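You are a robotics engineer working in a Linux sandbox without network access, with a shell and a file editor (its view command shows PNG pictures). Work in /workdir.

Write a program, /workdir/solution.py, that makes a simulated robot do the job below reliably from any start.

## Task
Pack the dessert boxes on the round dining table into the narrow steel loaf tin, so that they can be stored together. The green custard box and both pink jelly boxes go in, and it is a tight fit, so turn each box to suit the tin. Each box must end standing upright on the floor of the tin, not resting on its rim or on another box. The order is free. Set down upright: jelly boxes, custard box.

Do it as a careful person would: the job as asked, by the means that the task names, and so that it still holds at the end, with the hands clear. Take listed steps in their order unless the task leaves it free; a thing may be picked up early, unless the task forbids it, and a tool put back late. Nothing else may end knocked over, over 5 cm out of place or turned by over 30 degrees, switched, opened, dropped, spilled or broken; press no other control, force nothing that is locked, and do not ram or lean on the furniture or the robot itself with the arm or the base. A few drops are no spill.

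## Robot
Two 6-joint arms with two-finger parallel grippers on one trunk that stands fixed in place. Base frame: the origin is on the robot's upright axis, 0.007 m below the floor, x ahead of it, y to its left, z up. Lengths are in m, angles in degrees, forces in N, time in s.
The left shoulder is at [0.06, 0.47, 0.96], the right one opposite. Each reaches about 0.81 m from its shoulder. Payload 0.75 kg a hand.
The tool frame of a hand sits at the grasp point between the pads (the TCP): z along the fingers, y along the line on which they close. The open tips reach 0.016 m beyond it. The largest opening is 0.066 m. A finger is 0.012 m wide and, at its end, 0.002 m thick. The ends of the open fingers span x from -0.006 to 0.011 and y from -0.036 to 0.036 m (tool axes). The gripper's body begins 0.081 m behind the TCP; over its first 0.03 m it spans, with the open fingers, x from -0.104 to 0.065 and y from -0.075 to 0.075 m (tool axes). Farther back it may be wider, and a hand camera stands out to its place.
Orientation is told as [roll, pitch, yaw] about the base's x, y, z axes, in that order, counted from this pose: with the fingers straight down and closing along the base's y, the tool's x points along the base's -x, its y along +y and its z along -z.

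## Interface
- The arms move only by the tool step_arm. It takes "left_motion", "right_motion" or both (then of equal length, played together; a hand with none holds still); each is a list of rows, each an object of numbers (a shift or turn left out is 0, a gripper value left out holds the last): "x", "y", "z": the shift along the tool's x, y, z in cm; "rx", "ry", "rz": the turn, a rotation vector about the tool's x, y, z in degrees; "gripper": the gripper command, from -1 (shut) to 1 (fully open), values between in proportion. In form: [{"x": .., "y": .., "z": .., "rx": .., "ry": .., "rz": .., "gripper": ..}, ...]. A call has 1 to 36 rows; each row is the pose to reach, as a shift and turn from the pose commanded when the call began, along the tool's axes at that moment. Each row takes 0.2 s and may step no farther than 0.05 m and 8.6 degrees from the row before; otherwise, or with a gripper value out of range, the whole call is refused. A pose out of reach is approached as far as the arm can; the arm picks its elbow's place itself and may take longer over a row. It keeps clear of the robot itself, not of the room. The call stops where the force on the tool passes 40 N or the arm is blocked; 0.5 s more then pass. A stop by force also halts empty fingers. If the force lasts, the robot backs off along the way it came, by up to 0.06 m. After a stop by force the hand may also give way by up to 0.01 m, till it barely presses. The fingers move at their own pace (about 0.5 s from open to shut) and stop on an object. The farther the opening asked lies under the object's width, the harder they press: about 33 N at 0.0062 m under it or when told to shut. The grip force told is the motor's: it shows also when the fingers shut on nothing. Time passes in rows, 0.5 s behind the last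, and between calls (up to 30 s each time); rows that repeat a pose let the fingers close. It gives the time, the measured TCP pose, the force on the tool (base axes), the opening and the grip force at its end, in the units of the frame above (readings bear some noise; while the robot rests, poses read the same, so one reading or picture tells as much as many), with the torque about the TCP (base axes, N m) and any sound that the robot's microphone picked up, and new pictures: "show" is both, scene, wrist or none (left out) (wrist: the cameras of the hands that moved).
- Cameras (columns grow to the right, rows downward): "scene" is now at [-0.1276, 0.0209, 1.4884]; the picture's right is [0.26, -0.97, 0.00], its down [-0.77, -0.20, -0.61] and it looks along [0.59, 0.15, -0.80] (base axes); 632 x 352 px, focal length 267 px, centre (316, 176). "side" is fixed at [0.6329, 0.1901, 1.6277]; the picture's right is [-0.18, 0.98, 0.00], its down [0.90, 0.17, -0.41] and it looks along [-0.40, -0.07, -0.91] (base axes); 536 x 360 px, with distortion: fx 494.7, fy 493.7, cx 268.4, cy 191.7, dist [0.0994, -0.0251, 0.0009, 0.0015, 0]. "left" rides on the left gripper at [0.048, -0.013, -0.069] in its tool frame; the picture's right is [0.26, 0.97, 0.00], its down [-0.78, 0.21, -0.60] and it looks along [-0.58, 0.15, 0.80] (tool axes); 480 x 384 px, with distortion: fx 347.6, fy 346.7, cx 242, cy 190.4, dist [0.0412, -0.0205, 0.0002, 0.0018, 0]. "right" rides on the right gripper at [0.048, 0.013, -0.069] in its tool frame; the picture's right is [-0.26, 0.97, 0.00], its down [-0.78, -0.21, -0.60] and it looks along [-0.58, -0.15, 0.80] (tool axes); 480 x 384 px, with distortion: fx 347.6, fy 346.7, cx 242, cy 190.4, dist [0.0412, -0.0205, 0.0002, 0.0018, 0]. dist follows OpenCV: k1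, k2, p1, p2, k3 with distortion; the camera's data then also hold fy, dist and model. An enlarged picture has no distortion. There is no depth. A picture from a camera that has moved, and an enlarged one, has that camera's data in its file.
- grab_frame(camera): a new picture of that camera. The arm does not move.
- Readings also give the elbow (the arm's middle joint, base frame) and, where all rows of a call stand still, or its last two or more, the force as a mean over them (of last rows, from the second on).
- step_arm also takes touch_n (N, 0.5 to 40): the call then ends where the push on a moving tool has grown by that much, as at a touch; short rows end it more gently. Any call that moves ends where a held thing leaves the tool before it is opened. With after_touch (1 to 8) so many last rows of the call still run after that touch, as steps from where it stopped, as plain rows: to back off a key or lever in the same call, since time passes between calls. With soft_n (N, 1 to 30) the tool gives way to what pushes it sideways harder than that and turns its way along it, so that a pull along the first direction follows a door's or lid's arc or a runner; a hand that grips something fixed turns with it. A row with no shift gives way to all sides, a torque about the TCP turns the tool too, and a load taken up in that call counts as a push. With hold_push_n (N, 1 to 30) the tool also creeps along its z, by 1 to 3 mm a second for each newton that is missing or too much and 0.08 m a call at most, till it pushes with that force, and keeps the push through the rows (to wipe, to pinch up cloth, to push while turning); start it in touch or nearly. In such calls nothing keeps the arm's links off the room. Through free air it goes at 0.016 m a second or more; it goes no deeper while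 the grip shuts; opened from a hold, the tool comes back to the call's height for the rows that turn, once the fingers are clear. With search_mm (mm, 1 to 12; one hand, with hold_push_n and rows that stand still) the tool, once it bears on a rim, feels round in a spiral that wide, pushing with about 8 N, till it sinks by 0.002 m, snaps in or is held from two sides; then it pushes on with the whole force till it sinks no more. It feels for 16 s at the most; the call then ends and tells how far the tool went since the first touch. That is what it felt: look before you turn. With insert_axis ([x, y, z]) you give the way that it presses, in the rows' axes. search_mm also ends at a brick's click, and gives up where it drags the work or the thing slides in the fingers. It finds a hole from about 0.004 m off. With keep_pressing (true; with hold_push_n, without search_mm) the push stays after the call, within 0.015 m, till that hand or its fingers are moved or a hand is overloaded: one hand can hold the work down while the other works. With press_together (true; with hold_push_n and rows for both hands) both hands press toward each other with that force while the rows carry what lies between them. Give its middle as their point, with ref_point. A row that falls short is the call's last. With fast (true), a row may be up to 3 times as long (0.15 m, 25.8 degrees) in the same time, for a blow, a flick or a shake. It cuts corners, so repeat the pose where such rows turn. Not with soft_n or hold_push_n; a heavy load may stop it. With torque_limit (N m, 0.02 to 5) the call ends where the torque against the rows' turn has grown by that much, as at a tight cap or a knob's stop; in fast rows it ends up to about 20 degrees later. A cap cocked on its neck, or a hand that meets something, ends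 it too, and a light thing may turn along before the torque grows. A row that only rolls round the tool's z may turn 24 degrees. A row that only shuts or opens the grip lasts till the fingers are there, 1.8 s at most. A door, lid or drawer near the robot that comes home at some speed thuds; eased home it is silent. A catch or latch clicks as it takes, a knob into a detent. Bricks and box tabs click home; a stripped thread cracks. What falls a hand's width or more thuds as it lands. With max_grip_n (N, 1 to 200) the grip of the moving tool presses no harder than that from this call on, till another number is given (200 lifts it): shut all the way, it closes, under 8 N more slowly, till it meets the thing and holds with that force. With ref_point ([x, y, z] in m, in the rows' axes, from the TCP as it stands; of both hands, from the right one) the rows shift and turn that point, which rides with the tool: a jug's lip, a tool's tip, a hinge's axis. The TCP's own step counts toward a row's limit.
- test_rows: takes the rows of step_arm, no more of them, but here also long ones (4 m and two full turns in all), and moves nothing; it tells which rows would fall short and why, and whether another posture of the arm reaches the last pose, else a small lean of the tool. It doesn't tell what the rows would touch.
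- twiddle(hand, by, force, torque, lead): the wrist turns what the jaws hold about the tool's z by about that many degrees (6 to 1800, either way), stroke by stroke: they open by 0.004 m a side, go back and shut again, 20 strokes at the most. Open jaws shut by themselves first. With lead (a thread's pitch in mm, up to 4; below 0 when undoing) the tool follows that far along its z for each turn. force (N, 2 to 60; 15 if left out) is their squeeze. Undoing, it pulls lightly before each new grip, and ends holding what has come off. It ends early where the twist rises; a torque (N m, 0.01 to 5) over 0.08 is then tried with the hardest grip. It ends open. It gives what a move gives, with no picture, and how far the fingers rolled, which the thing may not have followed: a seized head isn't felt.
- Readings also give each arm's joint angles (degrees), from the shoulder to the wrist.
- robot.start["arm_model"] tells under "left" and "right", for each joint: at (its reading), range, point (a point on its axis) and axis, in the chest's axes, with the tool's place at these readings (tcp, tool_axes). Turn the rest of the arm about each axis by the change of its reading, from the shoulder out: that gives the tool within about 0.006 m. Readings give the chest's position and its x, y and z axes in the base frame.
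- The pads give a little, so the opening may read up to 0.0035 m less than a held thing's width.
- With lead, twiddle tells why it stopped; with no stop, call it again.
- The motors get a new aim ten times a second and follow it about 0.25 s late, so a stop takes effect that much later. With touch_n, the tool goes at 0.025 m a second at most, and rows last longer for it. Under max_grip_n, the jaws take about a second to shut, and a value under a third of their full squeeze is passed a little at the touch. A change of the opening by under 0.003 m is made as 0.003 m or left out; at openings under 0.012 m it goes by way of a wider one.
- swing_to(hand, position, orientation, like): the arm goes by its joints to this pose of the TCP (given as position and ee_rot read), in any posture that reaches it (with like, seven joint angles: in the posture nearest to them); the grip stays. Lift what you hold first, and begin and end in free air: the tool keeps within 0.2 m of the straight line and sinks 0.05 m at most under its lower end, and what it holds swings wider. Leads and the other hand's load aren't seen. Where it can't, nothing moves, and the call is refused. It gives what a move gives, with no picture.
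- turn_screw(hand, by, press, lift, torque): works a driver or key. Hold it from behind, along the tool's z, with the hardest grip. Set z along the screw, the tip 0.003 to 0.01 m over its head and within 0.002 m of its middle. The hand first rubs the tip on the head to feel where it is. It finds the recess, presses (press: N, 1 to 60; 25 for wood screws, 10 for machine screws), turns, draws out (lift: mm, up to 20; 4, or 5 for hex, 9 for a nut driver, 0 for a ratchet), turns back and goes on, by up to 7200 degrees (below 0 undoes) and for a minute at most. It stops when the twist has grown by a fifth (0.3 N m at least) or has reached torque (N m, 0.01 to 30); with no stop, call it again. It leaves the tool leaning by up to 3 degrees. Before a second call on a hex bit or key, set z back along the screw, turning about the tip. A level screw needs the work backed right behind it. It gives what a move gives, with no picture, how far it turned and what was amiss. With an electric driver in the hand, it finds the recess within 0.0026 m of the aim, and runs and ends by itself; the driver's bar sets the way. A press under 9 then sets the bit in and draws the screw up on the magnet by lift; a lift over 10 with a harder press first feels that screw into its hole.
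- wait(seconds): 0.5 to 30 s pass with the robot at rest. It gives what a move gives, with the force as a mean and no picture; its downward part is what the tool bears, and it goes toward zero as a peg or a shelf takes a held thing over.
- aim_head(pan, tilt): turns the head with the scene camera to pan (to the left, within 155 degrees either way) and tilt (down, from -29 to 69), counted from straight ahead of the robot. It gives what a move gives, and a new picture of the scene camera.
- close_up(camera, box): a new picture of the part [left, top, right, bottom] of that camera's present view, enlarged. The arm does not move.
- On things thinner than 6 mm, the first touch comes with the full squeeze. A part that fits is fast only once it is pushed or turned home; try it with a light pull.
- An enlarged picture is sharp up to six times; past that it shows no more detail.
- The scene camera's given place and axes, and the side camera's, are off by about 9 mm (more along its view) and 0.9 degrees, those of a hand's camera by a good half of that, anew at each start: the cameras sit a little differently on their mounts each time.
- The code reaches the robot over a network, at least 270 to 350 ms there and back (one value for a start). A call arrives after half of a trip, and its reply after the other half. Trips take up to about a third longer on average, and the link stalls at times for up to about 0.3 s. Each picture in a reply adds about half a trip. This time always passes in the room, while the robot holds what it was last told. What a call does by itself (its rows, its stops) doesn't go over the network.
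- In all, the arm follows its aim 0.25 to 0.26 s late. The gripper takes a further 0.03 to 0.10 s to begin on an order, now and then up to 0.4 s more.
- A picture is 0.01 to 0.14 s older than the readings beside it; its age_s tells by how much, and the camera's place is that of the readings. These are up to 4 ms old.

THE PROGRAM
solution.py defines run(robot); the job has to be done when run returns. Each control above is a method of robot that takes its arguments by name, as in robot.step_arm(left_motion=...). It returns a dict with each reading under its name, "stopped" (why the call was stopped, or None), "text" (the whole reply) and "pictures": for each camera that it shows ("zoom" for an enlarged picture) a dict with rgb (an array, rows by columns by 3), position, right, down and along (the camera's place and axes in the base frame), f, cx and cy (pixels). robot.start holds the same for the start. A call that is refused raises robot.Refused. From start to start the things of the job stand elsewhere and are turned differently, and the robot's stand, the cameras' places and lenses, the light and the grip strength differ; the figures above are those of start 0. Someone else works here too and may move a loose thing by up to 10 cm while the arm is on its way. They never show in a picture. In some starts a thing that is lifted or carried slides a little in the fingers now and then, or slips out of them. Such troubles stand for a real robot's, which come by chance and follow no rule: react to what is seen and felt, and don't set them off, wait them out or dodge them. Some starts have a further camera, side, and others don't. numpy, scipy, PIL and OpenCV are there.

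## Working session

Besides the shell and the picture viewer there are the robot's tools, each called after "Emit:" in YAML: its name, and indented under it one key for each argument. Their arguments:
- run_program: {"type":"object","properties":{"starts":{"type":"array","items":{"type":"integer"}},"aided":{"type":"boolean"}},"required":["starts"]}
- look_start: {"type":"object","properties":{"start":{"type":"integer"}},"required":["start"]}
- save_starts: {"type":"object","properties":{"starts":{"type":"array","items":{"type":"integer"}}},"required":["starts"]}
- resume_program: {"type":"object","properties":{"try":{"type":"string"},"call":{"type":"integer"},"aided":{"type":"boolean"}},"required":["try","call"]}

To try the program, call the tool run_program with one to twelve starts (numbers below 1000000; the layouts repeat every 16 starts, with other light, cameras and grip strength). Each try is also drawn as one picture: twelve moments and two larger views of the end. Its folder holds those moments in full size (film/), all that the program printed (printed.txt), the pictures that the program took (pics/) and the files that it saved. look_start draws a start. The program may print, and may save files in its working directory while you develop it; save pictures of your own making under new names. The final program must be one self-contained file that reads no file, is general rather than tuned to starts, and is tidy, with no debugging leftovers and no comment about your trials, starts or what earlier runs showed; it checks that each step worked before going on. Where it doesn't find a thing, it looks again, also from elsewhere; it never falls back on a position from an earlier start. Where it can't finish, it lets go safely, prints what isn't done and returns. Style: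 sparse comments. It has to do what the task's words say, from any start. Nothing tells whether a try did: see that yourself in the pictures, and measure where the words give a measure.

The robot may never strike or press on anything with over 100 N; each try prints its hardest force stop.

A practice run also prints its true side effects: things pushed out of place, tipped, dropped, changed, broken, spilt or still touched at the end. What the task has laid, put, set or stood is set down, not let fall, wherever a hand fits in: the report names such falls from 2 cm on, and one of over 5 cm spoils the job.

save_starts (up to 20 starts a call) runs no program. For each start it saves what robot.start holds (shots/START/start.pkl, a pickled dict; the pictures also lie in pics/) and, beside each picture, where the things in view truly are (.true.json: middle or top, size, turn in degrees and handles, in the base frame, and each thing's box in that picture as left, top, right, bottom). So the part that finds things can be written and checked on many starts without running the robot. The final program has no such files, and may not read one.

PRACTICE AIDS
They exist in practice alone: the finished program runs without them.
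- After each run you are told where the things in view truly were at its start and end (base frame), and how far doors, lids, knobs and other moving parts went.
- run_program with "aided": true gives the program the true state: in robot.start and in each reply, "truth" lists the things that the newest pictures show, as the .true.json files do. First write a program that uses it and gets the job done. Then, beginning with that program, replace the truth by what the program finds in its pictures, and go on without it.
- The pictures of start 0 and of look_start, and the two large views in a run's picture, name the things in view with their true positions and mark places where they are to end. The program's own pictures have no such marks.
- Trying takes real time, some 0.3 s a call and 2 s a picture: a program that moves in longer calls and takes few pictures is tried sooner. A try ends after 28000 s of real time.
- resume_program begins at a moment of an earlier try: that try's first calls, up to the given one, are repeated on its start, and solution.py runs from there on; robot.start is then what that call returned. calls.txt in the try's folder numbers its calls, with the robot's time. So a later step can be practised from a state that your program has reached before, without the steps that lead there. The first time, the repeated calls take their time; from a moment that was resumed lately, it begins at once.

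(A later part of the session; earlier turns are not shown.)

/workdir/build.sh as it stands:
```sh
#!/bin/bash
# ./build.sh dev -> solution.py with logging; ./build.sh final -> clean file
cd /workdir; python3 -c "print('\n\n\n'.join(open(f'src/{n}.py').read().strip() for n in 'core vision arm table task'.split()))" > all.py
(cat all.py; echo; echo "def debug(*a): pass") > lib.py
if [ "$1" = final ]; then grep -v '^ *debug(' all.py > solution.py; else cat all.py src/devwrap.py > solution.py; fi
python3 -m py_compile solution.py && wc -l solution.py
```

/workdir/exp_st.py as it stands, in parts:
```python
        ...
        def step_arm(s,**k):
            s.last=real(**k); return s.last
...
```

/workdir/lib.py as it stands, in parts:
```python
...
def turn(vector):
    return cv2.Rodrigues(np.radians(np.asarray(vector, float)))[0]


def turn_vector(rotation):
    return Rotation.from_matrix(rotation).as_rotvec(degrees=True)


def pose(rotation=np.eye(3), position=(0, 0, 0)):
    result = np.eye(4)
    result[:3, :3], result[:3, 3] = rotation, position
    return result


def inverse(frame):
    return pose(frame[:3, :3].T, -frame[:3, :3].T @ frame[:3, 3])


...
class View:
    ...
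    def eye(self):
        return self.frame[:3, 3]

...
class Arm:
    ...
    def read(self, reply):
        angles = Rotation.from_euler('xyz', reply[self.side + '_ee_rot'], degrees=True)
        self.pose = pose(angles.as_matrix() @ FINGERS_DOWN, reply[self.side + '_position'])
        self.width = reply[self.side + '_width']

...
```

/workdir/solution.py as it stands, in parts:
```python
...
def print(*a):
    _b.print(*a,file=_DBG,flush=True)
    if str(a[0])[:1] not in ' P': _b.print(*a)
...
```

```bash
cd /workdir && grep -ho "GRIP_FORCE = [0-9]*\|max_grip_n=[0-9]*" runs/*/solution.py | sort | uniq -c; python3 - <<'E'
import pickle
L=[x for x in pickle.load(open('/workdir/runs/033_start66661/log.pkl','rb')) if x[0]!='note']
rows=L[144][1]['left_motion']
open('solution.py','w').write(open('lib.py').read()+'''
ROWS=%r
def run(robot):
    P=[pose(turn([r['rx'],r['ry'],r['rz']]),np.array([r['x'],r['y'],r['z']])/100) for r in ROWS]
    back=[inverse(P[-1])@p for p in P[-3::-1]+[np.eye(4)]*2]
    B=[dict(zip(('x','y','z','rx','ry','rz'),np.r_[p[:3,3]*100,turn_vector(p[:3,:3])].tolist())) for p in back]
    for i in range(16):
        r=robot.step_arm(left_motion=B if i%%2 else ROWS,show='wrist')
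        p=np.array(r['left_position'])
        print(i,r['t'],p,r['left_width'],r['left_finger_force'],r['stopped'])
        if i==0: print(str(r.get('truth'))[:300])
        J=[np.array(t['middle']) for t in r.get('truth',[]) if 'jelly' in str(t.get('name',t)) and 'middle' in t]
        if J: print('   box below TCP',np.round((min(J,key=lambda j:np.linalg.norm(j-p))-p)*1000,1))
        if r['stopped']: break
'''%rows)
E
python3 - <<'E'
import pickle,glob,numpy as np
for f in sorted(glob.glob('/workdir/runs/*/dbg.txt')):
    if 'left the tool' not in open(f).read(): continue
    L=[x for x in pickle.load(open(f.replace('dbg.txt','log.pkl'),'rb')) if x[0]!='note']
    last=None
    for n,(name,kw,r) in enumerate(L):
        if name=='step_arm':
            if r['stopped'] and 'left the tool' in r['stopped']:
                s='left' if 'left_motion' in kw else 'right'
                d=(np.array(r[s+'_position'])-last[s+'_position'])*1000
                print(f.split('/')[3][:16],n,'rows',len(kw[s+'_motion']),r['stopped'][11:16],'side %.0f up %.0f'%(np.hypot(*d[:2]),d[2]),'grip',last[s+'_finger_force'])
            last=r
E
```

```text
    164 GRIP_FORCE = 15
    164 max_grip_n=
      1 max_grip_n=12
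     14 max_grip_n=15
004_start1 123 rows 6 row 5 side 4 up 97 grip 12.8
004_start15 75 rows 5 row 5 side 3 up 84 grip 16.2
004_start2 118 rows 6 row 6 side 3 up 108 grip 13.5
004_start5 124 rows 6 row 6 side 1 up 94 grip 12.1
005_start1 146 rows 10 row 7 side 2 up 83 grip 13.3
006_start36 206 rows 8 row 7 side 1 up 88 grip 14.0
006_start37 87 rows 6 row 6 side 5 up -60 grip 13.6
007_start36 32 rows 9 row 4 side 42 up 2 grip 11.9
007_start36 122 rows 9 row 6 side 1 up 79 grip 12.2
007_start44 25 rows 8 row 6 side 2 up 67 grip 16.3
007_start44 176 rows 9 row 6 side 3 up 68 grip 13.1
008_start36 141 rows 9 row 8 side 1 up 100 grip 13.0
008_start38 27 rows 8 row 7 side 2 up 78 grip 12.6
008_start38 52 rows 8 row 6 side 1 up 70 grip 12.6
008_start50 85 rows 8 row 7 side 1 up 86 grip 14.2
008_start50 166 rows 9 row 6 side 2 up 70 grip 14.1
008_start51 197 rows 9 row 7 side 2 up 92 grip 12.6
008_start58 29 rows 8 row 6 side 2 up 71 grip 14.1
008_start59 200 rows 9 row 6 side 2 up 74 grip 12.7
009_start64 101 rows 7 row 6 side 2 up 71 grip 13.3
009_start64 237 rows 9 row 7 side 3 up 89 grip 12.8
009_start64 267 rows 9 row 6 side 3 up 79 grip 13.9
009_start66 101 rows 8 row 7 side 1 up 84 grip 13.4
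010_start89 140 rows 8 row 8 side 1 up 85 grip 12.5
010_start91 85 rows 8 row 6 side 2 up 73 grip 12.6
010_start92 30 rows 8 row 8 side 1 up 92 grip 14.0
010_start92 155 rows 8 row 7 side 2 up 85 grip 14.1
011_start87 208 rows 12 row 6 side 2 up 67 grip 12.3
015_start33 83 rows 8 row 6 side 1 up 65 grip 12.2
018_start87 131 rows 8 row 5 side 1 up 62 grip 12.2
022_start1011 360 rows 10 row 7 side 1 up 82 grip 12.5
025_start58 87 rows 8 row 6 side 2 up 66 grip 15.0
029_start1011 89 rows 8 row 5 side 3 up 54 grip 13.4
029_start1011 203 rows 9 row 5 side 3 up 70 grip 12.9
029_start220 74 rows 8 row 5 side 3 up 59 grip 13.5
029_start87 81 rows 7 row 7 side 1 up 81 grip 12.5
029_start87 294 rows 9 row 7 side 3 up 95 grip 12.6
032_start66661 186 rows 9 row 6 side 104 up 7 grip 13.7
033_start1011 220 rows 9 row 8 side 4 up 89 grip 12.8
033_start212 87 rows 8 row 6 side 2 up 65 grip 12.7
033_start66661 144 rows 9 row 9 side 152 up 4 grip 13.9
033_start765432 135 rows 8 row 8 side 2 up 86 grip 15.2
034_start2002 118 rows 8 row 6 side 1 up 76 grip 12.2
034_start2004 28 rows 8 row 8 side 1 up 90 grip 14.7
034_start2004 300 rows 9 row 7 side 3 up 84 grip 14.4
034_start220 27 rows 8 row 8 side 2 up 88 grip 13.5
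```

Emit:
resume_program:
  try: "033_start66661"
  call: 143
  aided: true

```text
start 66661: the program ran to its end; ended at 225 s after 8 calls; force stops 0; side effects: loaf tin was pushed out of place; jelly powder box was dropped, not set down; jelly powder box was let fall 7 cm into its place; picture: runs/035_start66661/film.png
truly, at the start (base frame, m): jelly powder box middle [0.468, 0.339, 0.792], turned 4.0 degrees; loaf tin top [0.432, 0.117, 0.751], turned 4.0 degrees; jelly powder box middle [0.496, -0.1, 0.792], turned 4.0 degrees; custard powder box middle [0.558, 0.185, 0.812], turned -86.0 degrees; loaf tin middle [0.432, 0.117, 0.782], turned 4.0 degrees
truly, at the end (base frame, m): jelly powder box middle [0.44, 0.237, 0.796], turned 8.0 degrees; loaf tin top [0.454, 0.164, 0.751], turned 9.0 degrees; jelly powder box middle [0.354, -0.058, 0.792], turned -42.0 degrees; custard powder box middle [0.558, 0.185, 0.812], turned -86.0 degrees; loaf tin middle [0.454, 0.164, 0.782], turned 9.0 degrees; kitchen timer dial middle [0.744, -0.064, 0.794], turned to 0.0 degrees (shut 0.0, open 355.0); kitchen timer middle [0.744, -0.064, 0.764], turned -86.0 degrees
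truly, parts that move: kitchen timer dial turns from 0 (shut) to 355 (open) degrees: 0 at the start, 0 to 0 on the way, 0 at the end
0 204.8 [0.4403 0.0379 0.9142] 0.0276 14.7 None
[{'name': 'jelly powder box', 'centre': [0.424, 0.191, 0.796], 'size': [0.078, 0.028, 0.09], 'yaw': 3.0, 'tilt': 0, 'foot_top_z': [0.751, 0.841]}, {'name': 'loaf tin', 'top': [0.432, 0.117, 0.751], 'size': [0.088, 0.198], 'yaw': 4.0}, {'name': 'jelly powder box', 'centre': [0.437, 0.037, 0.866], 'si
1 207.5 [ 0.3286 -0.0616  0.9281] 0.0274 14.1 None
2 210.3 [0.4372 0.0364 0.9106] 0.0274 13.7 None
3 213.1 [ 0.3256 -0.06    0.9262] 0.0271 12.7 None
4 215.8 [0.4364 0.0367 0.916 ] 0.0271 12.8 None
5 218.6 [ 0.3287 -0.0625  0.9319] 0.0271 13.3 None
6 221.4 [0.437  0.0365 0.9127] 0.0271 13.2 None
7 224.8 [ 0.327  -0.0627  0.9286] 0.0 14.6 stopped in row 9 (left hand): the held thing left the tool; the commanded pose is now the measured one
```

```bash
cd /workdir && ./build.sh dev && sed -i 's/GRIP_FORCE = 15/GRIP_FORCE = 28/' solution.py && grep -n "GRIP_FORCE =" solution.py
```

```text
1440 solution.py
1022:    GRIP_FORCE = 28
```

Emit:
run_program:
  starts: [66661,635,2000,2012,2013,2015,2002,765432,2007,2011]
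  aided: true

```text
start 66661: the program ran to its end; ended at 359 s after 267 calls; force stops 0; side effects: none; picture: runs/036_start66661/film.png
truly, at the start (base frame, m): jelly powder box middle [0.468, 0.339, 0.792], turned 4.0 degrees; loaf tin top [0.432, 0.117, 0.751], turned 4.0 degrees; jelly powder box middle [0.496, -0.1, 0.792], turned 4.0 degrees; custard powder box middle [0.558, 0.185, 0.812], turned -86.0 degrees; loaf tin middle [0.432, 0.117, 0.782], turned 4.0 degrees
truly, at the end (base frame, m): jelly powder box middle [0.428, 0.189, 0.796], turned 3.0 degrees; loaf tin top [0.432, 0.117, 0.751], turned 4.0 degrees; jelly powder box middle [0.439, 0.045, 0.796], turned 3.0 degrees; custard powder box middle [0.433, 0.116, 0.816], turned -87.0 degrees
truly, parts that move: kitchen timer dial turns from 0 (shut) to 355 (open) degrees: 0 at the start, 0 to 0 on the way, 0 at the end
!! 200 ['stopped in row 6 (left hand): the held thing left the tool; the commanded pose is now the measured one']
Looking again: stopped in row 6 (left hand): the held thing left the tool; the commanded pose is now the measured one
All three boxes stand in the tin.
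cpu 46

start 635: the program ran to its end; ended at 535 s after 383 calls; force stops 0; side effects: none; picture: runs/036_start635/film.png
truly, at the start (base frame, m): jelly powder box middle [0.478, 0.13, 0.805], turned 4.0 degrees; loaf tin top [0.442, -0.093, 0.764], turned 4.0 degrees; jelly powder box middle [0.507, -0.309, 0.805], turned 4.0 degrees; custard powder box middle [0.568, -0.025, 0.825], turned -86.0 degrees; loaf tin middle [0.442, -0.093, 0.795], turned 4.0 degrees
truly, at the end (base frame, m): jelly powder box middle [0.44, -0.023, 0.809], turned 6.0 degrees; loaf tin top [0.443, -0.093, 0.764], turned 4.0 degrees; jelly powder box middle [0.443, -0.164, 0.809], turned 4.0 degrees; custard powder box middle [0.443, -0.094, 0.829], turned -86.0 degrees
truly, parts that move: kitchen timer dial turns from 0 (shut) to 355 (open) degrees: 0 at the start, 0 to 0 on the way, 0 at the end
!! 31 ['stopped in row 6 (right hand): the held thing left the tool; the commanded pose is now the measured one']
Looking again: stopped in row 6 (right hand): the held thing left the tool; the commanded pose is now the measured one
Looking again: the jelly box has slid down in the fingers
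!! 310 ['stopped in row 8 (right hand): the held thing left the tool; the commanded pose is now the measured one']
Looking again: stopped in row 8 (right hand): the held thing left the tool; the commanded pose is now the measured one
All three boxes stand in the tin.
cpu 96

start 2000: the program ran to its end; ended at 383 s after 257 calls; force stops 0; side effects: none; picture: runs/036_start2000/film.png
truly, at the start (base frame, m): jelly powder box middle [0.413, 0.368, 0.789], turned 7.0 degrees; loaf tin top [0.389, 0.144, 0.748], turned 7.0 degrees; jelly powder box middle [0.465, -0.069, 0.789], turned 7.0 degrees; custard powder box middle [0.511, 0.219, 0.809], turned -83.0 degrees; loaf tin middle [0.389, 0.144, 0.779], turned 7.0 degrees; kitchen timer dial middle [0.711, -0.019, 0.792], turned to 0.0 degrees (shut 0.0, open 355.0); kitchen timer middle [0.711, -0.019, 0.761], turned -83.0 degrees
truly, at the end (base frame, m): jelly powder box middle [0.379, 0.214, 0.793], turned 7.0 degrees; loaf tin top [0.389, 0.143, 0.748], turned 7.0 degrees; jelly powder box middle [0.397, 0.07, 0.793], turned 6.0 degrees; custard powder box middle [0.385, 0.142, 0.813], turned -83.0 degrees
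truly, parts that move: kitchen timer dial turns from 0 (shut) to 355 (open) degrees: 0 at the start, 0 to 0 on the way, 0 at the end
!! 132 ['stopped in row 8 (left hand): the held thing left the tool; the commanded pose is now the measured one']
Looking again: stopped in row 8 (left hand): the held thing left the tool; the commanded pose is now the measured one
All three boxes stand in the tin.
cpu 46

start 2012: the program ran to its end; ended at 240 s after 177 calls; force stops 0; side effects: none; picture: runs/036_start2012/film.png
truly, at the start (base frame, m): jelly powder box middle [0.365, 0.293, 0.795], turned 5.0 degrees; loaf tin top [0.336, 0.07, 0.754], turned 5.0 degrees; jelly powder box middle [0.407, -0.145, 0.795], turned 5.0 degrees; custard powder box middle [0.46, 0.142, 0.815], turned -85.0 degrees; loaf tin middle [0.336, 0.07, 0.785], turned 5.0 degrees; round dining table middle [0.635, 0.098, 0.372], turned -85.0 degrees
truly, at the end (base frame, m): jelly powder box middle [0.327, 0.141, 0.799], turned 4.0 degrees; loaf tin top [0.337, 0.069, 0.754], turned 5.0 degrees; jelly powder box middle [0.343, -0.002, 0.799], turned 5.0 degrees; custard powder box middle [0.335, 0.068, 0.819], turned -85.0 degrees
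truly, parts that move: kitchen timer dial turns from 0 (shut) to 355 (open) degrees: 0 at the start, 0 to 0 on the way, 0 at the end
All three boxes stand in the tin.
cpu 32

start 2013: the program ran to its end; ended at 367 s after 260 calls; force stops 0; side effects: none; picture: runs/036_start2013/film.png
truly, at the start (base frame, m): jelly powder box middle [0.423, 0.349, 0.791], turned 5.0 degrees; loaf tin top [0.39, 0.126, 0.75], turned 5.0 degrees; jelly powder box middle [0.457, -0.09, 0.791], turned 5.0 degrees; custard powder box middle [0.515, 0.196, 0.811], turned -85.0 degrees; loaf tin middle [0.39, 0.126, 0.781], turned 5.0 degrees; kitchen timer dial middle [0.705, -0.05, 0.794], turned to 0.0 degrees (shut 0.0, open 355.0); kitchen timer middle [0.705, -0.05, 0.763], turned -85.0 degrees; round dining table middle [0.689, 0.149, 0.369], turned -85.0 degrees
truly, at the end (base frame, m): jelly powder box middle [0.383, 0.196, 0.795], turned 4.0 degrees; loaf tin top [0.39, 0.125, 0.75], turned 5.0 degrees; jelly powder box middle [0.391, 0.054, 0.795], turned 6.0 degrees; custard powder box middle [0.388, 0.126, 0.815], turned -85.0 degrees
truly, parts that move: kitchen timer dial turns from 0 (shut) to 355 (open) degrees: 0 at the start, 0 to 0 on the way, 0 at the end
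!! 84 ['stopped in row 7 (right hand): the held thing left the tool; the commanded pose is now the measured one']
Looking again: stopped in row 7 (right hand): the held thing left the tool; the commanded pose is now the measured one
All three boxes stand in the tin.
cpu 53

start 2015: the program ran to its end; ended at 283 s after 204 calls; force stops 0; side effects: none; picture: runs/036_start2015/film.png
truly, at the start (base frame, m): jelly powder box middle [0.399, 0.276, 0.794], turned 7.0 degrees; loaf tin top [0.375, 0.052, 0.753], turned 7.0 degrees; jelly powder box middle [0.45, -0.161, 0.794], turned 7.0 degrees; custard powder box middle [0.497, 0.126, 0.814], turned -83.0 degrees; loaf tin middle [0.375, 0.052, 0.784], turned 7.0 degrees; round dining table middle [0.673, 0.087, 0.372], turned -83.0 degrees
truly, at the end (base frame, m): jelly powder box middle [0.366, 0.123, 0.798], turned 6.0 degrees; loaf tin top [0.375, 0.052, 0.753], turned 7.0 degrees; jelly powder box middle [0.383, -0.019, 0.798], turned 6.0 degrees; custard powder box middle [0.372, 0.05, 0.818], turned -83.0 degrees
truly, parts that move: kitchen timer dial turns from 0 (shut) to 355 (open) degrees: 0 at the start, 0 to 0 on the way, 0 at the end
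!! 138 ['stopped in row 6 (left hand): the held thing left the tool; the commanded pose is now the measured one']
Looking again: stopped in row 6 (left hand): the held thing left the tool; the commanded pose is now the measured one
All three boxes stand in the tin.
cpu 39

start 2002: the program ran to its end; ended at 309 s after 228 calls; force stops 0; side effects: none; picture: runs/036_start2002/film.png
truly, at the start (base frame, m): jelly powder box middle [0.43, 0.245, 0.802], turned -3.0 degrees; loaf tin top [0.367, 0.028, 0.761], turned -3.0 degrees; jelly powder box middle [0.404, -0.194, 0.802], turned -3.0 degrees; custard powder box middle [0.5, 0.081, 0.822], turned -93.0 degrees; loaf tin middle [0.367, 0.028, 0.792], turned -3.0 degrees; kitchen timer dial middle [0.655, -0.189, 0.804], turned to 0.0 degrees (shut 0.0, open 355.0); kitchen timer middle [0.655, -0.189, 0.774], turned -93.0 degrees
truly, at the end (base frame, m): jelly powder box middle [0.37, 0.099, 0.806], turned -4.0 degrees; loaf tin top [0.367, 0.028, 0.761], turned -3.0 degrees; jelly powder box middle [0.361, -0.044, 0.806], turned -3.0 degrees; custard powder box middle [0.364, 0.025, 0.826], turned -93.0 degrees
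truly, parts that move: kitchen timer dial turns from 0 (shut) to 355 (open) degrees: 0 at the start, 0 to 0 on the way, 0 at the end
Looking again: the jelly box has slid down in the fingers
All three boxes stand in the tin.
cpu 38

start 765432: the program ran to its end; ended at 337 s after 228 calls; force stops 0; side effects: none; picture: runs/036_start765432/film.png
truly, at the start (base frame, m): jelly powder box middle [0.473, 0.319, 0.803], turned 4.0 degrees; loaf tin top [0.439, 0.096, 0.762], turned 4.0 degrees; jelly powder box middle [0.505, -0.119, 0.803], turned 4.0 degrees; custard powder box middle [0.564, 0.166, 0.823], turned -86.0 degrees; loaf tin middle [0.439, 0.096, 0.793], turned 4.0 degrees
truly, at the end (base frame, m): jelly powder box middle [0.431, 0.166, 0.807], turned 4.0 degrees; loaf tin top [0.439, 0.096, 0.762], turned 4.0 degrees; jelly powder box middle [0.445, 0.021, 0.807], turned 4.0 degrees; custard powder box middle [0.438, 0.093, 0.827], turned -85.0 degrees
truly, parts that move: kitchen timer dial turns from 0 (shut) to 355 (open) degrees: 0 at the start, 0 to 0 on the way, 0 at the end
All three boxes stand in the tin.
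cpu 45

start 2007: the program ran to its end; ended at 316 s after 229 calls; force stops 0; side effects: none; picture: runs/036_start2007/film.png
truly, at the start (base frame, m): jelly powder box middle [0.375, 0.33, 0.791], turned 2.0 degrees; loaf tin top [0.333, 0.108, 0.75], turned 2.0 degrees; jelly powder box middle [0.391, -0.11, 0.791], turned 2.0 degrees; custard powder box middle [0.461, 0.173, 0.811], turned -88.0 degrees; loaf tin middle [0.333, 0.108, 0.781], turned 2.0 degrees
truly, at the end (base frame, m): jelly powder box middle [0.329, 0.18, 0.795], turned 1.0 degrees; loaf tin top [0.333, 0.108, 0.75], turned 2.0 degrees; jelly powder box middle [0.337, 0.047, 0.795], turned 3.0 degrees; custard powder box middle [0.33, 0.114, 0.815], turned -87.0 degrees
truly, parts that move: kitchen timer dial turns from 0 (shut) to 355 (open) degrees: 0 at the start, 0 to 0 on the way, 0 at the end
!! 86 ['stopped in row 6 (right hand): the held thing left the tool; the commanded pose is now the measured one']
Looking again: stopped in row 6 (right hand): the held thing left the tool; the commanded pose is now the measured one
!! 166 ['stopped in row 6 (left hand): the held thing left the tool; the commanded pose is now the measured one']
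Looking again: stopped in row 6 (left hand): the held thing left the tool; the commanded pose is now the measured one
All three boxes stand in the tin.
cpu 45

start 2011: the program ran to its end; ended at 378 s after 273 calls; force stops 0; side effects: none; picture: runs/036_start2011/film.png
truly, at the start (base frame, m): jelly powder box middle [0.414, 0.326, 0.788], turned 4.0 degrees; loaf tin top [0.379, 0.103, 0.747], turned 4.0 degrees; jelly powder box middle [0.444, -0.113, 0.788], turned 4.0 degrees; custard powder box middle [0.505, 0.172, 0.808], turned -86.0 degrees; loaf tin middle [0.379, 0.103, 0.778], turned 4.0 degrees
truly, at the end (base frame, m): jelly powder box middle [0.375, 0.174, 0.792], turned 3.0 degrees; loaf tin top [0.379, 0.103, 0.747], turned 4.0 degrees; jelly powder box middle [0.383, 0.035, 0.792], turned 5.0 degrees; custard powder box middle [0.38, 0.104, 0.812], turned -86.0 degrees
truly, parts that move: kitchen timer dial turns from 0 (shut) to 355 (open) degrees: 0 at the start, 0 to 0 on the way, 0 at the end
Looking again: the jelly box has slid down in the fingers
Looking again: the custard box has slid down in the fingers
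All three boxes stand in the tin.
cpu 41
```

```bash
cd /workdir && python3 - <<'E'
import glob,re
n=0; big=[]
for f in sorted(glob.glob('runs/*/dbg.txt')):
    if int(f.split('/')[1][:3])<8: continue
    L=open(f).read().split('\n'); first=False
    for i,l in enumerate(L):
        if 'PLAN' in l: first=True
        if ' rim ' in l and first:
            first=False; n+=1
            m=re.search(r'hold \[(\S+) (\S+) (\S+)\|',L[i-1])
            if m and float(m.group(3))<-4: big.append((f.split('/')[1],float(m.group(3))))
print(n,big)
E
./build.sh final && awk 'length>120' solution.py; grep -n "debug\|truth\|pickle\|STAGED" solution.py; grep -n "GRIP_FORCE =" solution.py; diff final_v4.py solution.py; cp solution.py final_v5.py; cp -r src src_v5
```

```text
303 [('008_start38', -6.6), ('008_start51', -7.2), ('011_start87', -4.9), ('015_start212', -4.7), ('015_start212', -4.4), ('015_start33', -4.7), ('017_start212', -6.4), ('025_start58', -5.5), ('029_start220', -5.8), ('029_start220', -5.4), ('029_start635', -5.9), ('029_start87', -7.1), ('033_start220', -5.2), ('034_start220', -6.8), ('036_start2012', -6.8), ('036_start635', -9.0), ('036_start765432', -5.0), ('036_start765432', -8.7)]
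1382 solution.py
1019:    GRIP_FORCE = 15
129c129
<     for back, half, thick in ((0.016, 0.012, 0.007), (0.0, 0.016, 0.013), (-0.016, 0.02, 0.02),
---
>     for back, half, thick in ((0.016, 0.012, 0.007), (0.0, 0.016, 0.0085), (-0.007, 0.016, 0.013), (-0.016, 0.02, 0.02),
873a874
>         self.filled_ends = set()
885a887,893
>     def nearest_end(self, box):
>         return min(self.ENDS[box.kind], key=lambda end: apart(self.slot(box, end), box.frame)[0])
> 
>     def is_packed(self, box):
>         """A box that has fallen into the tin does not count: it has yet to be set down and felt to stand."""
>         return self.table.in_tin(box) and self.nearest_end(box) in self.filled_ends
> 
888,889c896,897
<         return min(apart(slot, box.frame)[0] + np.radians(abs(wrap(heading(slot) - heading(box.frame), 180))) * 0.04
<                    for slot in (self.slot(box, end) for end in self.ENDS[box.kind]))
---
>         slot = self.slot(box, self.nearest_end(box))
>         return apart(slot, box.frame)[0] + np.radians(abs(wrap(heading(slot) - heading(box.frame), 180))) * 0.04
1032a1041,1042
>         if self.planner.is_packed(self.box):
>             self.planner.filled_ends.remove(self.planner.nearest_end(self.box))
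1036a1047
>         self.planner.filled_ends.add(self.end)
1130c1141,1142
<             fit = slid if slid.merit > fit.support + 0.07 else fit
---
>             if slid.merit > fit.support + 0.07 and slid.support * slid.seen > fit.support * fit.seen:
>                 fit = slid
1323c1335
<     waiting = [box for box in table.boxes if table.stands(box) and not table.in_tin(box)]
---
>     waiting = [box for box in table.boxes if table.stands(box) and not planner.is_packed(box)]
1325c1337
<     packed = sorted(filter(table.in_tin, table.boxes), key=planner.misplacement, reverse=True)
---
>     packed = sorted(filter(planner.is_packed, table.boxes), key=planner.misplacement, reverse=True)
1352c1364
<             if sum(map(table.in_tin, table.boxes)) == total:
---
>             if sum(map(planner.is_packed, table.boxes)) == total:
1368c1380
<         packed = sum(table.in_tin(box) for box in table.boxes if box.kind == kind)
---
>         packed = sum(planner.is_packed(box) for box in table.boxes if box.kind == kind)
1370c1382
<             print(f'Not done: {count - packed} {kind} box(es) not standing in the tin.')
---
>             print(f'Not done: {count - packed} {kind} box(es) not set down upright in the tin.')
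```

Emit:
run_program:
  starts: [5008,5009,5010,5011,5012,5013,5014,5015,5016,5017,5018,5019]

```text
start 5008: the program ran to its end; ended at 309 s after 227 calls; force stops 0; side effects: none; picture: runs/037_start5008/film.png
truly, at the start (base frame, m): jelly powder box middle [0.413, 0.368, 0.789], turned 7.0 degrees; loaf tin top [0.389, 0.144, 0.748], turned 7.0 degrees; jelly powder box middle [0.465, -0.069, 0.789], turned 7.0 degrees; custard powder box middle [0.511, 0.219, 0.809], turned -83.0 degrees; loaf tin middle [0.389, 0.144, 0.779], turned 7.0 degrees
truly, at the end (base frame, m): jelly powder box middle [0.38, 0.215, 0.793], turned 7.0 degrees; loaf tin top [0.389, 0.143, 0.748], turned 7.0 degrees; jelly powder box middle [0.398, 0.072, 0.793], turned 7.0 degrees; custard powder box middle [0.389, 0.143, 0.813], turned -83.0 degrees
truly, parts that move: kitchen timer dial turns from 0 (shut) to 355 (open) degrees: 0 at the start, 0 to 0 on the way, 0 at the end
All three boxes stand in the tin.

start 5009: the program ran to its end; ended at 349 s after 254 calls; force stops 0; side effects: none; picture: runs/037_start5009/film.png
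truly, at the start (base frame, m): jelly powder box middle [0.378, 0.277, 0.8], turned 3.0 degrees; loaf tin top [0.34, 0.055, 0.759], turned 3.0 degrees; jelly powder box middle [0.401, -0.162, 0.8], turned 3.0 degrees; custard powder box middle [0.466, 0.121, 0.82], turned -87.0 degrees; loaf tin middle [0.34, 0.055, 0.79], turned 3.0 degrees; kitchen timer dial middle [0.65, -0.129, 0.803], turned to 0.0 degrees (shut 0.0, open 355.0); kitchen timer middle [0.65, -0.129, 0.772], turned -87.0 degrees; round dining table middle [0.639, 0.071, 0.378], turned -87.0 degrees
truly, at the end (base frame, m): jelly powder box middle [0.332, 0.127, 0.804], turned 3.0 degrees; loaf tin top [0.34, 0.055, 0.759], turned 3.0 degrees; jelly powder box middle [0.344, -0.017, 0.804], turned 3.0 degrees; custard powder box middle [0.338, 0.059, 0.824], turned -86.0 degrees
truly, parts that move: kitchen timer dial turns from 0 (shut) to 355 (open) degrees: 0 at the start, 0 to 0 on the way, 0 at the end
Looking again: stopped in row 6 (right hand): the held thing left the tool; the commanded pose is now the measured one
Looking again: the custard box has slid down in the fingers
All three boxes stand in the tin.

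start 5010: the program ran to its end; ended at 237 s after 181 calls; force stops 0; side effects: none; picture: runs/037_start5010/film.png
truly, at the start (base frame, m): jelly powder box middle [0.43, 0.245, 0.79], turned -3.0 degrees; loaf tin top [0.367, 0.028, 0.749], turned -3.0 degrees; jelly powder box middle [0.404, -0.194, 0.79], turned -3.0 degrees; custard powder box middle [0.5, 0.081, 0.81], turned -93.0 degrees; loaf tin middle [0.367, 0.028, 0.78], turned -3.0 degrees; kitchen timer dial middle [0.655, -0.189, 0.793], turned to 0.0 degrees (shut 0.0, open 355.0); kitchen timer middle [0.655, -0.189, 0.762], turned -93.0 degrees; round dining table middle [0.666, 0.011, 0.368], turned -93.0 degrees
truly, at the end (base frame, m): jelly powder box middle [0.371, 0.1, 0.794], turned -3.0 degrees; loaf tin top [0.367, 0.028, 0.749], turned -3.0 degrees; jelly powder box middle [0.362, -0.045, 0.794], turned -3.0 degrees; custard powder box middle [0.365, 0.025, 0.814], turned -94.0 degrees
truly, parts that move: kitchen timer dial turns from 0 (shut) to 355 (open) degrees: 0 at the start, 0 to 0 on the way, 0 at the end
All three boxes stand in the tin.

start 5011: the program ran to its end; ended at 246 s after 179 calls; force stops 0; side effects: none; picture: runs/037_start5011/film.png
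truly, at the start (base frame, m): jelly powder box middle [0.425, 0.253, 0.794], turned 0.0 degrees; loaf tin top [0.375, 0.033, 0.753], turned 0.0 degrees; jelly powder box middle [0.424, -0.187, 0.794], turned 0.0 degrees; custard powder box middle [0.505, 0.092, 0.814], turned -90.0 degrees; loaf tin middle [0.375, 0.033, 0.784], turned 0.0 degrees; kitchen timer dial middle [0.674, -0.168, 0.797], turned to 0.0 degrees (shut 0.0, open 355.0); kitchen timer middle [0.674, -0.168, 0.766], turned -90.0 degrees
truly, at the end (base frame, m): jelly powder box middle [0.373, 0.105, 0.798], turned 0.0 degrees; loaf tin top [0.375, 0.033, 0.753], turned 0.0 degrees; jelly powder box middle [0.373, -0.038, 0.798], turned 0.0 degrees; custard powder box middle [0.37, 0.034, 0.818], turned -90.0 degrees
truly, parts that move: kitchen timer dial turns from 0 (shut) to 355 (open) degrees: 0 at the start, 0 to 0 on the way, 0 at the end
All three boxes stand in the tin.

start 5012: the program ran to its end; ended at 233 s after 177 calls; force stops 0; side effects: none; picture: runs/037_start5012/film.png
truly, at the start (base frame, m): jelly powder box middle [0.351, 0.318, 0.796], turned 5.0 degrees; loaf tin top [0.32, 0.095, 0.755], turned 5.0 degrees; jelly powder box middle [0.388, -0.12, 0.796], turned 5.0 degrees; custard powder box middle [0.444, 0.165, 0.816], turned -85.0 degrees; loaf tin middle [0.32, 0.095, 0.786], turned 5.0 degrees; kitchen timer dial middle [0.635, -0.08, 0.799], turned to 0.0 degrees (shut 0.0, open 355.0)
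truly, at the end (base frame, m): jelly powder box middle [0.312, 0.167, 0.8], turned 4.0 degrees; loaf tin top [0.32, 0.094, 0.755], turned 5.0 degrees; jelly powder box middle [0.328, 0.022, 0.8], turned 5.0 degrees; custard powder box middle [0.319, 0.095, 0.82], turned -85.0 degrees
truly, parts that move: kitchen timer dial turns from 0 (shut) to 355 (open) degrees: 0 at the start, 0 to 0 on the way, 0 at the end
All three boxes stand in the tin.

start 5013: the program ran to its end; ended at 323 s after 233 calls; force stops 0; side effects: none; picture: runs/037_start5013/film.png
truly, at the start (base frame, m): jelly powder box middle [0.468, 0.339, 0.794], turned 4.0 degrees; loaf tin top [0.432, 0.117, 0.753], turned 4.0 degrees; jelly powder box middle [0.496, -0.1, 0.794], turned 4.0 degrees; custard powder box middle [0.558, 0.185, 0.814], turned -86.0 degrees; loaf tin middle [0.432, 0.117, 0.784], turned 4.0 degrees; kitchen timer dial middle [0.744, -0.064, 0.796], turned to 0.0 degrees (shut 0.0, open 355.0); kitchen timer middle [0.744, -0.064, 0.766], turned -86.0 degrees
truly, at the end (base frame, m): jelly powder box middle [0.426, 0.188, 0.798], turned 3.0 degrees; loaf tin top [0.432, 0.116, 0.753], turned 4.0 degrees; jelly powder box middle [0.436, 0.043, 0.798], turned 3.0 degrees; custard powder box middle [0.433, 0.116, 0.818], turned -86.0 degrees
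truly, parts that move: kitchen timer dial turns from 0 (shut) to 355 (open) degrees: 0 at the start, 0 to 0 on the way, 0 at the end
All three boxes stand in the tin.

start 5014: the program ran to its end; ended at 242 s after 179 calls; force stops 0; side effects: none; picture: runs/037_start5014/film.png
truly, at the start (base frame, m): jelly powder box middle [0.408, 0.224, 0.798], turned 4.0 degrees; loaf tin top [0.374, 0.001, 0.757], turned 4.0 degrees; jelly powder box middle [0.439, -0.215, 0.798], turned 4.0 degrees; custard powder box middle [0.499, 0.07, 0.818], turned -86.0 degrees; loaf tin middle [0.374, 0.001, 0.788], turned 4.0 degrees; kitchen timer dial middle [0.687, -0.178, 0.801], turned to 0.0 degrees (shut 0.0, open 355.0); kitchen timer middle [0.687, -0.178, 0.771], turned -86.0 degrees
truly, at the end (base frame, m): jelly powder box middle [0.368, 0.072, 0.802], turned 4.0 degrees; loaf tin top [0.374, 0.0, 0.757], turned 4.0 degrees; jelly powder box middle [0.375, -0.069, 0.802], turned 5.0 degrees; custard powder box middle [0.372, 0.002, 0.822], turned -86.0 degrees
truly, parts that move: kitchen timer dial turns from 0 (shut) to 355 (open) degrees: 0 at the start, 0 to 0 on the way, 0 at the end
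All three boxes stand in the tin.

start 5015: the program ran to its end; ended at 247 s after 183 calls; force stops 0; side effects: none; picture: runs/037_start5015/film.png
truly, at the start (base frame, m): jelly powder box middle [0.375, 0.33, 0.787], turned 2.0 degrees; loaf tin top [0.333, 0.108, 0.746], turned 2.0 degrees; jelly powder box middle [0.391, -0.11, 0.787], turned 2.0 degrees; custard powder box middle [0.461, 0.173, 0.807], turned -88.0 degrees; loaf tin middle [0.333, 0.108, 0.777], turned 2.0 degrees; kitchen timer dial middle [0.64, -0.081, 0.79], turned to 0.0 degrees (shut 0.0, open 355.0)
truly, at the end (base frame, m): jelly powder box middle [0.329, 0.183, 0.791], turned 2.0 degrees; loaf tin top [0.333, 0.108, 0.746], turned 2.0 degrees; jelly powder box middle [0.335, 0.035, 0.791], turned 3.0 degrees; custard powder box middle [0.332, 0.114, 0.811], turned -87.0 degrees
truly, parts that move: kitchen timer dial turns from 0 (shut) to 355 (open) degrees: 0 at the start, 0 to 0 on the way, 0 at the end
All three boxes stand in the tin.

start 5016: the program ran to its end; ended at 329 s after 233 calls; force stops 0; side effects: none; picture: runs/037_start5016/film.png
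truly, at the start (base frame, m): jelly powder box middle [0.473, 0.319, 0.793], turned 4.0 degrees; loaf tin top [0.439, 0.096, 0.752], turned 4.0 degrees; jelly powder box middle [0.505, -0.119, 0.793], turned 4.0 degrees; custard powder box middle [0.564, 0.166, 0.813], turned -86.0 degrees; loaf tin middle [0.439, 0.096, 0.783], turned 4.0 degrees
truly, at the end (base frame, m): jelly powder box middle [0.433, 0.167, 0.797], turned 4.0 degrees; loaf tin top [0.439, 0.096, 0.752], turned 4.0 degrees; jelly powder box middle [0.444, 0.022, 0.797], turned 4.0 degrees; custard powder box middle [0.437, 0.093, 0.817], turned -86.0 degrees
truly, parts that move: kitchen timer dial turns from 0 (shut) to 355 (open) degrees: 0 at the start, 0 to 0 on the way, 0 at the end
All three boxes stand in the tin.

start 5017: the program ran to its end; ended at 266 s after 194 calls; force stops 0; side effects: none; picture: runs/037_start5017/film.png
truly, at the start (base frame, m): jelly powder box middle [0.447, 0.289, 0.785], turned -2.0 degrees; loaf tin top [0.388, 0.072, 0.744], turned -2.0 degrees; jelly powder box middle [0.429, -0.15, 0.785], turned -2.0 degrees; custard powder box middle [0.52, 0.126, 0.805], turned -92.0 degrees; loaf tin middle [0.388, 0.072, 0.775], turned -2.0 degrees
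truly, at the end (base frame, m): jelly powder box middle [0.391, 0.141, 0.789], turned -3.0 degrees; loaf tin top [0.388, 0.071, 0.744], turned -2.0 degrees; jelly powder box middle [0.383, 0.017, 0.789], turned -3.0 degrees; custard powder box middle [0.391, 0.078, 0.809], turned -92.0 degrees
truly, parts that move: kitchen timer dial turns from 0 (shut) to 355 (open) degrees: 0 at the start, 0 to 0 on the way, 0 at the end
All three boxes stand in the tin.

start 5018: the program ran to its end; ended at 286 s after 209 calls; force stops 0; side effects: none; picture: runs/037_start5018/film.png
truly, at the start (base frame, m): jelly powder box middle [0.381, 0.262, 0.79], turned 0.0 degrees; loaf tin top [0.331, 0.042, 0.749], turned 0.0 degrees; jelly powder box middle [0.381, -0.178, 0.79], turned 0.0 degrees; custard powder box middle [0.461, 0.102, 0.81], turned -90.0 degrees; loaf tin middle [0.331, 0.042, 0.78], turned 0.0 degrees; kitchen timer dial middle [0.631, -0.158, 0.793], turned to 0.0 degrees (shut 0.0, open 355.0); kitchen timer middle [0.631, -0.158, 0.762], turned -90.0 degrees
truly, at the end (base frame, m): jelly powder box middle [0.329, 0.119, 0.794], turned 0.0 degrees; loaf tin top [0.331, 0.042, 0.749], turned 0.0 degrees; jelly powder box middle [0.331, -0.029, 0.794], turned 0.0 degrees; custard powder box middle [0.333, 0.048, 0.814], turned -89.0 degrees
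truly, parts that move: kitchen timer dial turns from 0 (shut) to 355 (open) degrees: 0 at the start, 0 to 0 on the way, 0 at the end
Looking again: stopped in row 8 (left hand): the held thing left the tool; the commanded pose is now the measured one
All three boxes stand in the tin.

start 5019: the program ran to its end; ended at 246 s after 184 calls; force stops 0; side effects: none; picture: runs/037_start5019/film.png
truly, at the start (base frame, m): jelly powder box middle [0.414, 0.326, 0.791], turned 4.0 degrees; loaf tin top [0.379, 0.103, 0.75], turned 4.0 degrees; jelly powder box middle [0.444, -0.113, 0.791], turned 4.0 degrees; custard powder box middle [0.505, 0.172, 0.811], turned -86.0 degrees; loaf tin middle [0.379, 0.103, 0.781], turned 4.0 degrees; kitchen timer dial middle [0.692, -0.077, 0.794], turned to 0.0 degrees (shut 0.0, open 355.0); kitchen timer middle [0.692, -0.077, 0.763], turned -86.0 degrees
truly, at the end (base frame, m): jelly powder box middle [0.373, 0.174, 0.795], turned 3.0 degrees; loaf tin top [0.379, 0.103, 0.75], turned 4.0 degrees; jelly powder box middle [0.383, 0.034, 0.795], turned 5.0 degrees; custard powder box middle [0.377, 0.105, 0.815], turned -86.0 degrees
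truly, parts that move: kitchen timer dial turns from 0 (shut) to 355 (open) degrees: 0 at the start, 0 to 0 on the way, 0 at the end
All three boxes stand in the tin.
```

```bash
cd /workdir && for r in 036_start2007 033_start765432; do echo == $r; awk '/PLAN jelly/{s=""} {s=s"\n"$0} /PLAN custard/{print s; exit}' runs/$r/dbg.txt | grep "PLAN\|held\|lower\|touch\|box jelly" | cut -c1-140; done; python3 - <<'E'
import glob,re,pickle,numpy as np
from logs import *
for f in sorted(glob.glob('runs/*/dbg.txt')):
    if int(f.split('/')[1][:3])<29 or '034' in f[:9]: continue
    plan=None
    for l in open(f):
        if 'PLAN' in l: plan=l.split()
        if ' touch ' in l and plan[2]=='jelly' and plan[9]!='None' and abs(int(plan[6]))>=10:
            print(f.split('/')[1],plan[4:8],plan[9],l.split()[0],l[l.index('['):].strip())
E
```

```text
== 036_start2007
 #94 PLAN jelly 4.27 right 180 -10 0.018 0 -1 <335 42 779 y2.1>
 #112 box jelly <328 187 780 y-178.7> 0.974 0.193
 #118 held [-0.5 -11.0 0.2|0.0 0.0 0.0] 1 0 off [2.4 -11.8 -0.4|-0.3 -0.9 0.2]
 #121 held [-0.5 -11.0 0.2|0.0 0.0 -0.0] 1 0 off [0.5 0.5 0.6|0.0 -0.6 -0.2]
 #122 lower 0.0753 [-0.7 1.5 2.8|0.2 -0.2 0.1]
 #123 lower 0.0636 [0.1 0.4 -1.5|-0.1 0.2 0.0]
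 #124 lower 0.0518 [-0.2 0.1 0.7|0.2 0.2 0.1]
 #125 lower 0.04 [1.1 -0.7 1.3|0.0 -0.3 -0.3]
 #127 lower 0.0312 [0.9 0.1 0.3|-0.1 -0.2 -0.2]
 #128 lower 0.0216 [-0.5 0.1 -0.1|-0.1 0.2 0.2]
 #129 lower 0.012 [-0.1 1.1 -0.0|0.3 0.0 0.3]
 #138 touch 12.1 9 6.5 3.5 1.8 -0.9 -1 -1.1 -1.1 [0.9 2.2 -1.1|0.5 -0.4 0.2]
 #148 box jelly <328 187 780 y-178.7> 0.969 0.202
 #149 box jelly <338 54 778 y-177.4> 0.997 0.219
 #149 PLAN custard 0.785 left 180 -5 0.018 0 0 <332 121 799 y92.2>
== 033_start765432
 #143 PLAN jelly 3.37 left 180 -20 0.018 0 -1 <464 31 802 y5.4>
 #166 held [2.5 0.3 0.0|0.1 -0.0 -0.0] 0.967 1 off [2.1 -0.3 1.0|-0.9 -0.1 -0.2]
 #172 held [3.3 0.2 0.1|-0.2 -0.1 0.1] 0.949 1 off [1.2 0.9 -2.2|0.2 -0.1 0.3]
 #173 lower 0.0732 [-1.1 0.2 -1.3|-0.2 0.2 -0.5]
 #174 lower 0.0621 [-0.4 -1.0 8.3|-0.6 -0.3 0.1]
 #175 lower 0.0621 [0.0 -0.3 1.5|-0.2 -0.1 0.1]
 #176 lower 0.0511 [0.4 -1.1 2.2|-0.3 -0.1 0.1]
 #177 lower 0.04 [-0.1 0.6 -0.2|0.2 -0.1 0.2]
 #179 lower 0.0306 [-0.5 -0.4 -1.5|0.5 0.0 0.1]
 #180 lower 0.0213 [-0.1 -0.8 0.3|-0.3 -0.1 -0.2]
 #181 lower 0.012 [-0.8 -1.1 1.1|-0.4 0.1 -0.4]
 #190 touch 12.9 11.1 8.8 5.2 3.3 -0.4 -0.2 -0.3 -0.4 [0.8 -0.1 -0.4|0.0 -0.3 -0.1]
 #200 box jelly <448 174 804 y5.1> 1 0.443
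 #201 box jelly <459 37 804 y5.4> 1 0.273
 #201 PLAN custard 3.58 left 0 -30 0.018 0 0 <457 106 822 y95.4>
029_start1011 ['left', '180', '-20', '0.003'] 1 #139 [2.2 -1.3 0.0|-0.2 -0.4 -0.1]
029_start212 ['left', '180', '-20', '0.003'] 1 #141 [1.3 -1.9 1.1|-0.6 -0.1 -0.7]
029_start220 ['left', '0', '25', '0.003'] 1 #133 [1.8 -2.2 -0.6|-0.2 -0.5 -0.6]
029_start30 ['left', '0', '-20', '0.003'] 1 #52 [2.7 -0.7 0.1|-0.3 -0.5 -0.1]
029_start30 ['right', '180', '-25', '0.003'] -1 #114 [0.5 1.2 0.9|-0.3 0.0 0.3]
029_start635 ['left', '180', '-35', '0.003'] 1 #131 [6.0 -1.6 0.5|-0.5 -1.3 -0.4]
029_start635 ['left', '180', '-35', '0.003'] 1 #186 [1.0 0.3 0.2|0.1 -0.7 -0.4]
029_start87 ['right', '180', '-20', '0.003'] 1 #232 [0.8 3.2 0.1|0.8 -0.5 0.3]
032_start3011 ['left', '0', '-20', '0.003'] 1 #103 [2.2 -1.4 -0.4|-0.4 -0.2 -0.0]
033_start1011 ['left', '180', '-15', '0.018'] 1 #113 [1.3 -1.2 -0.3|-0.2 -0.1 -0.3]
033_start2005 ['left', '180', '-15', '0.018'] -1 #157 [0.1 -1.3 -0.7|-0.5 -0.5 -0.2]
033_start212 ['left', '180', '-15', '0.018'] 1 #143 [0.6 -2.0 0.8|-0.7 -0.3 -0.1]
033_start220 ['left', '0', '25', '0.018'] 1 #107 [1.7 -1.7 -0.2|-0.8 -0.8 -0.7]
033_start30 ['left', '180', '-20', '0.018'] 1 #55 [2.3 -0.3 -1.1|-0.2 -0.3 -0.2]
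033_start30 ['right', '180', '-20', '0.018'] -1 #118 [2.9 0.2 1.7|-0.2 1.6 0.1]
033_start3011 ['left', '0', '-15', '0.018'] 1 #118 [2.5 -2.1 -1.6|-0.5 -0.3 -0.8]
033_start635 ['right', '180', '-15', '0.018'] 1 #201 [3.5 5.4 5.0|1.2 -0.4 0.0]
033_start635 ['right', '180', '-20', '0.018'] 1 #261 [2.5 1.1 1.3|0.4 -1.1 0.0]
033_start765432 ['left', '180', '-20', '0.018'] -1 #190 [0.8 -0.1 -0.4|0.0 -0.3 -0.1]
033_start78 ['left', '0', '-15', '0.018'] 1 #54 [3.2 -4.6 0.6|-0.9 -0.1 -0.8]
033_start78 ['right', '180', '-20', '0.018'] -1 #107 [2.8 3.6 2.5|0.4 1.9 0.2]
033_start87 ['right', '180', '-15', '0.018'] 1 #148 [1.0 0.2 0.8|0.0 -0.5 0.4]
033_start90909 ['left', '180', '-15', '0.018'] -1 #159 [2.2 -1.7 -0.2|-0.4 -1.2 -0.0]
036_start2000 ['left', '180', '-15', '0.018'] -1 #187 [2.1 -3.3 0.0|-1.0 -0.5 -0.2]
036_start2007 ['right', '180', '-10', '0.018'] -1 #138 [0.9 2.2 -1.1|0.5 -0.4 0.2]
036_start2011 ['right', '0', '-15', '0.018'] -1 #97 [1.6 1.4 -1.7|-0.1 -0.2 -0.0]
036_start2011 ['right', '0', '-15', '0.018'] -1 #153 [1.4 0.9 -0.8|-0.1 -0.5 0.1]
036_start2013 ['left', '180', '-10', '0.018'] -1 #188 [3.8 -2.4 -1.6|-0.3 -0.9 -0.7]
036_start635 ['right', '0', '-15', '0.018'] -1 #135 [1.6 0.7 -0.9|0.3 -0.8 -0.3]
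036_start635 ['right', '180', '-20', '0.018'] 1 #248 [2.1 1.0 1.1|0.3 -0.7 0.4]
036_start66661 ['left', '180', '-15', '0.018'] -1 #164 [2.4 -1.2 1.4|-0.5 -0.9 -0.4]
036_start765432 ['left', '0', '-20', '0.018'] -1 #160 [3.4 -1.8 -0.5|-0.3 -0.9 -0.1]
```

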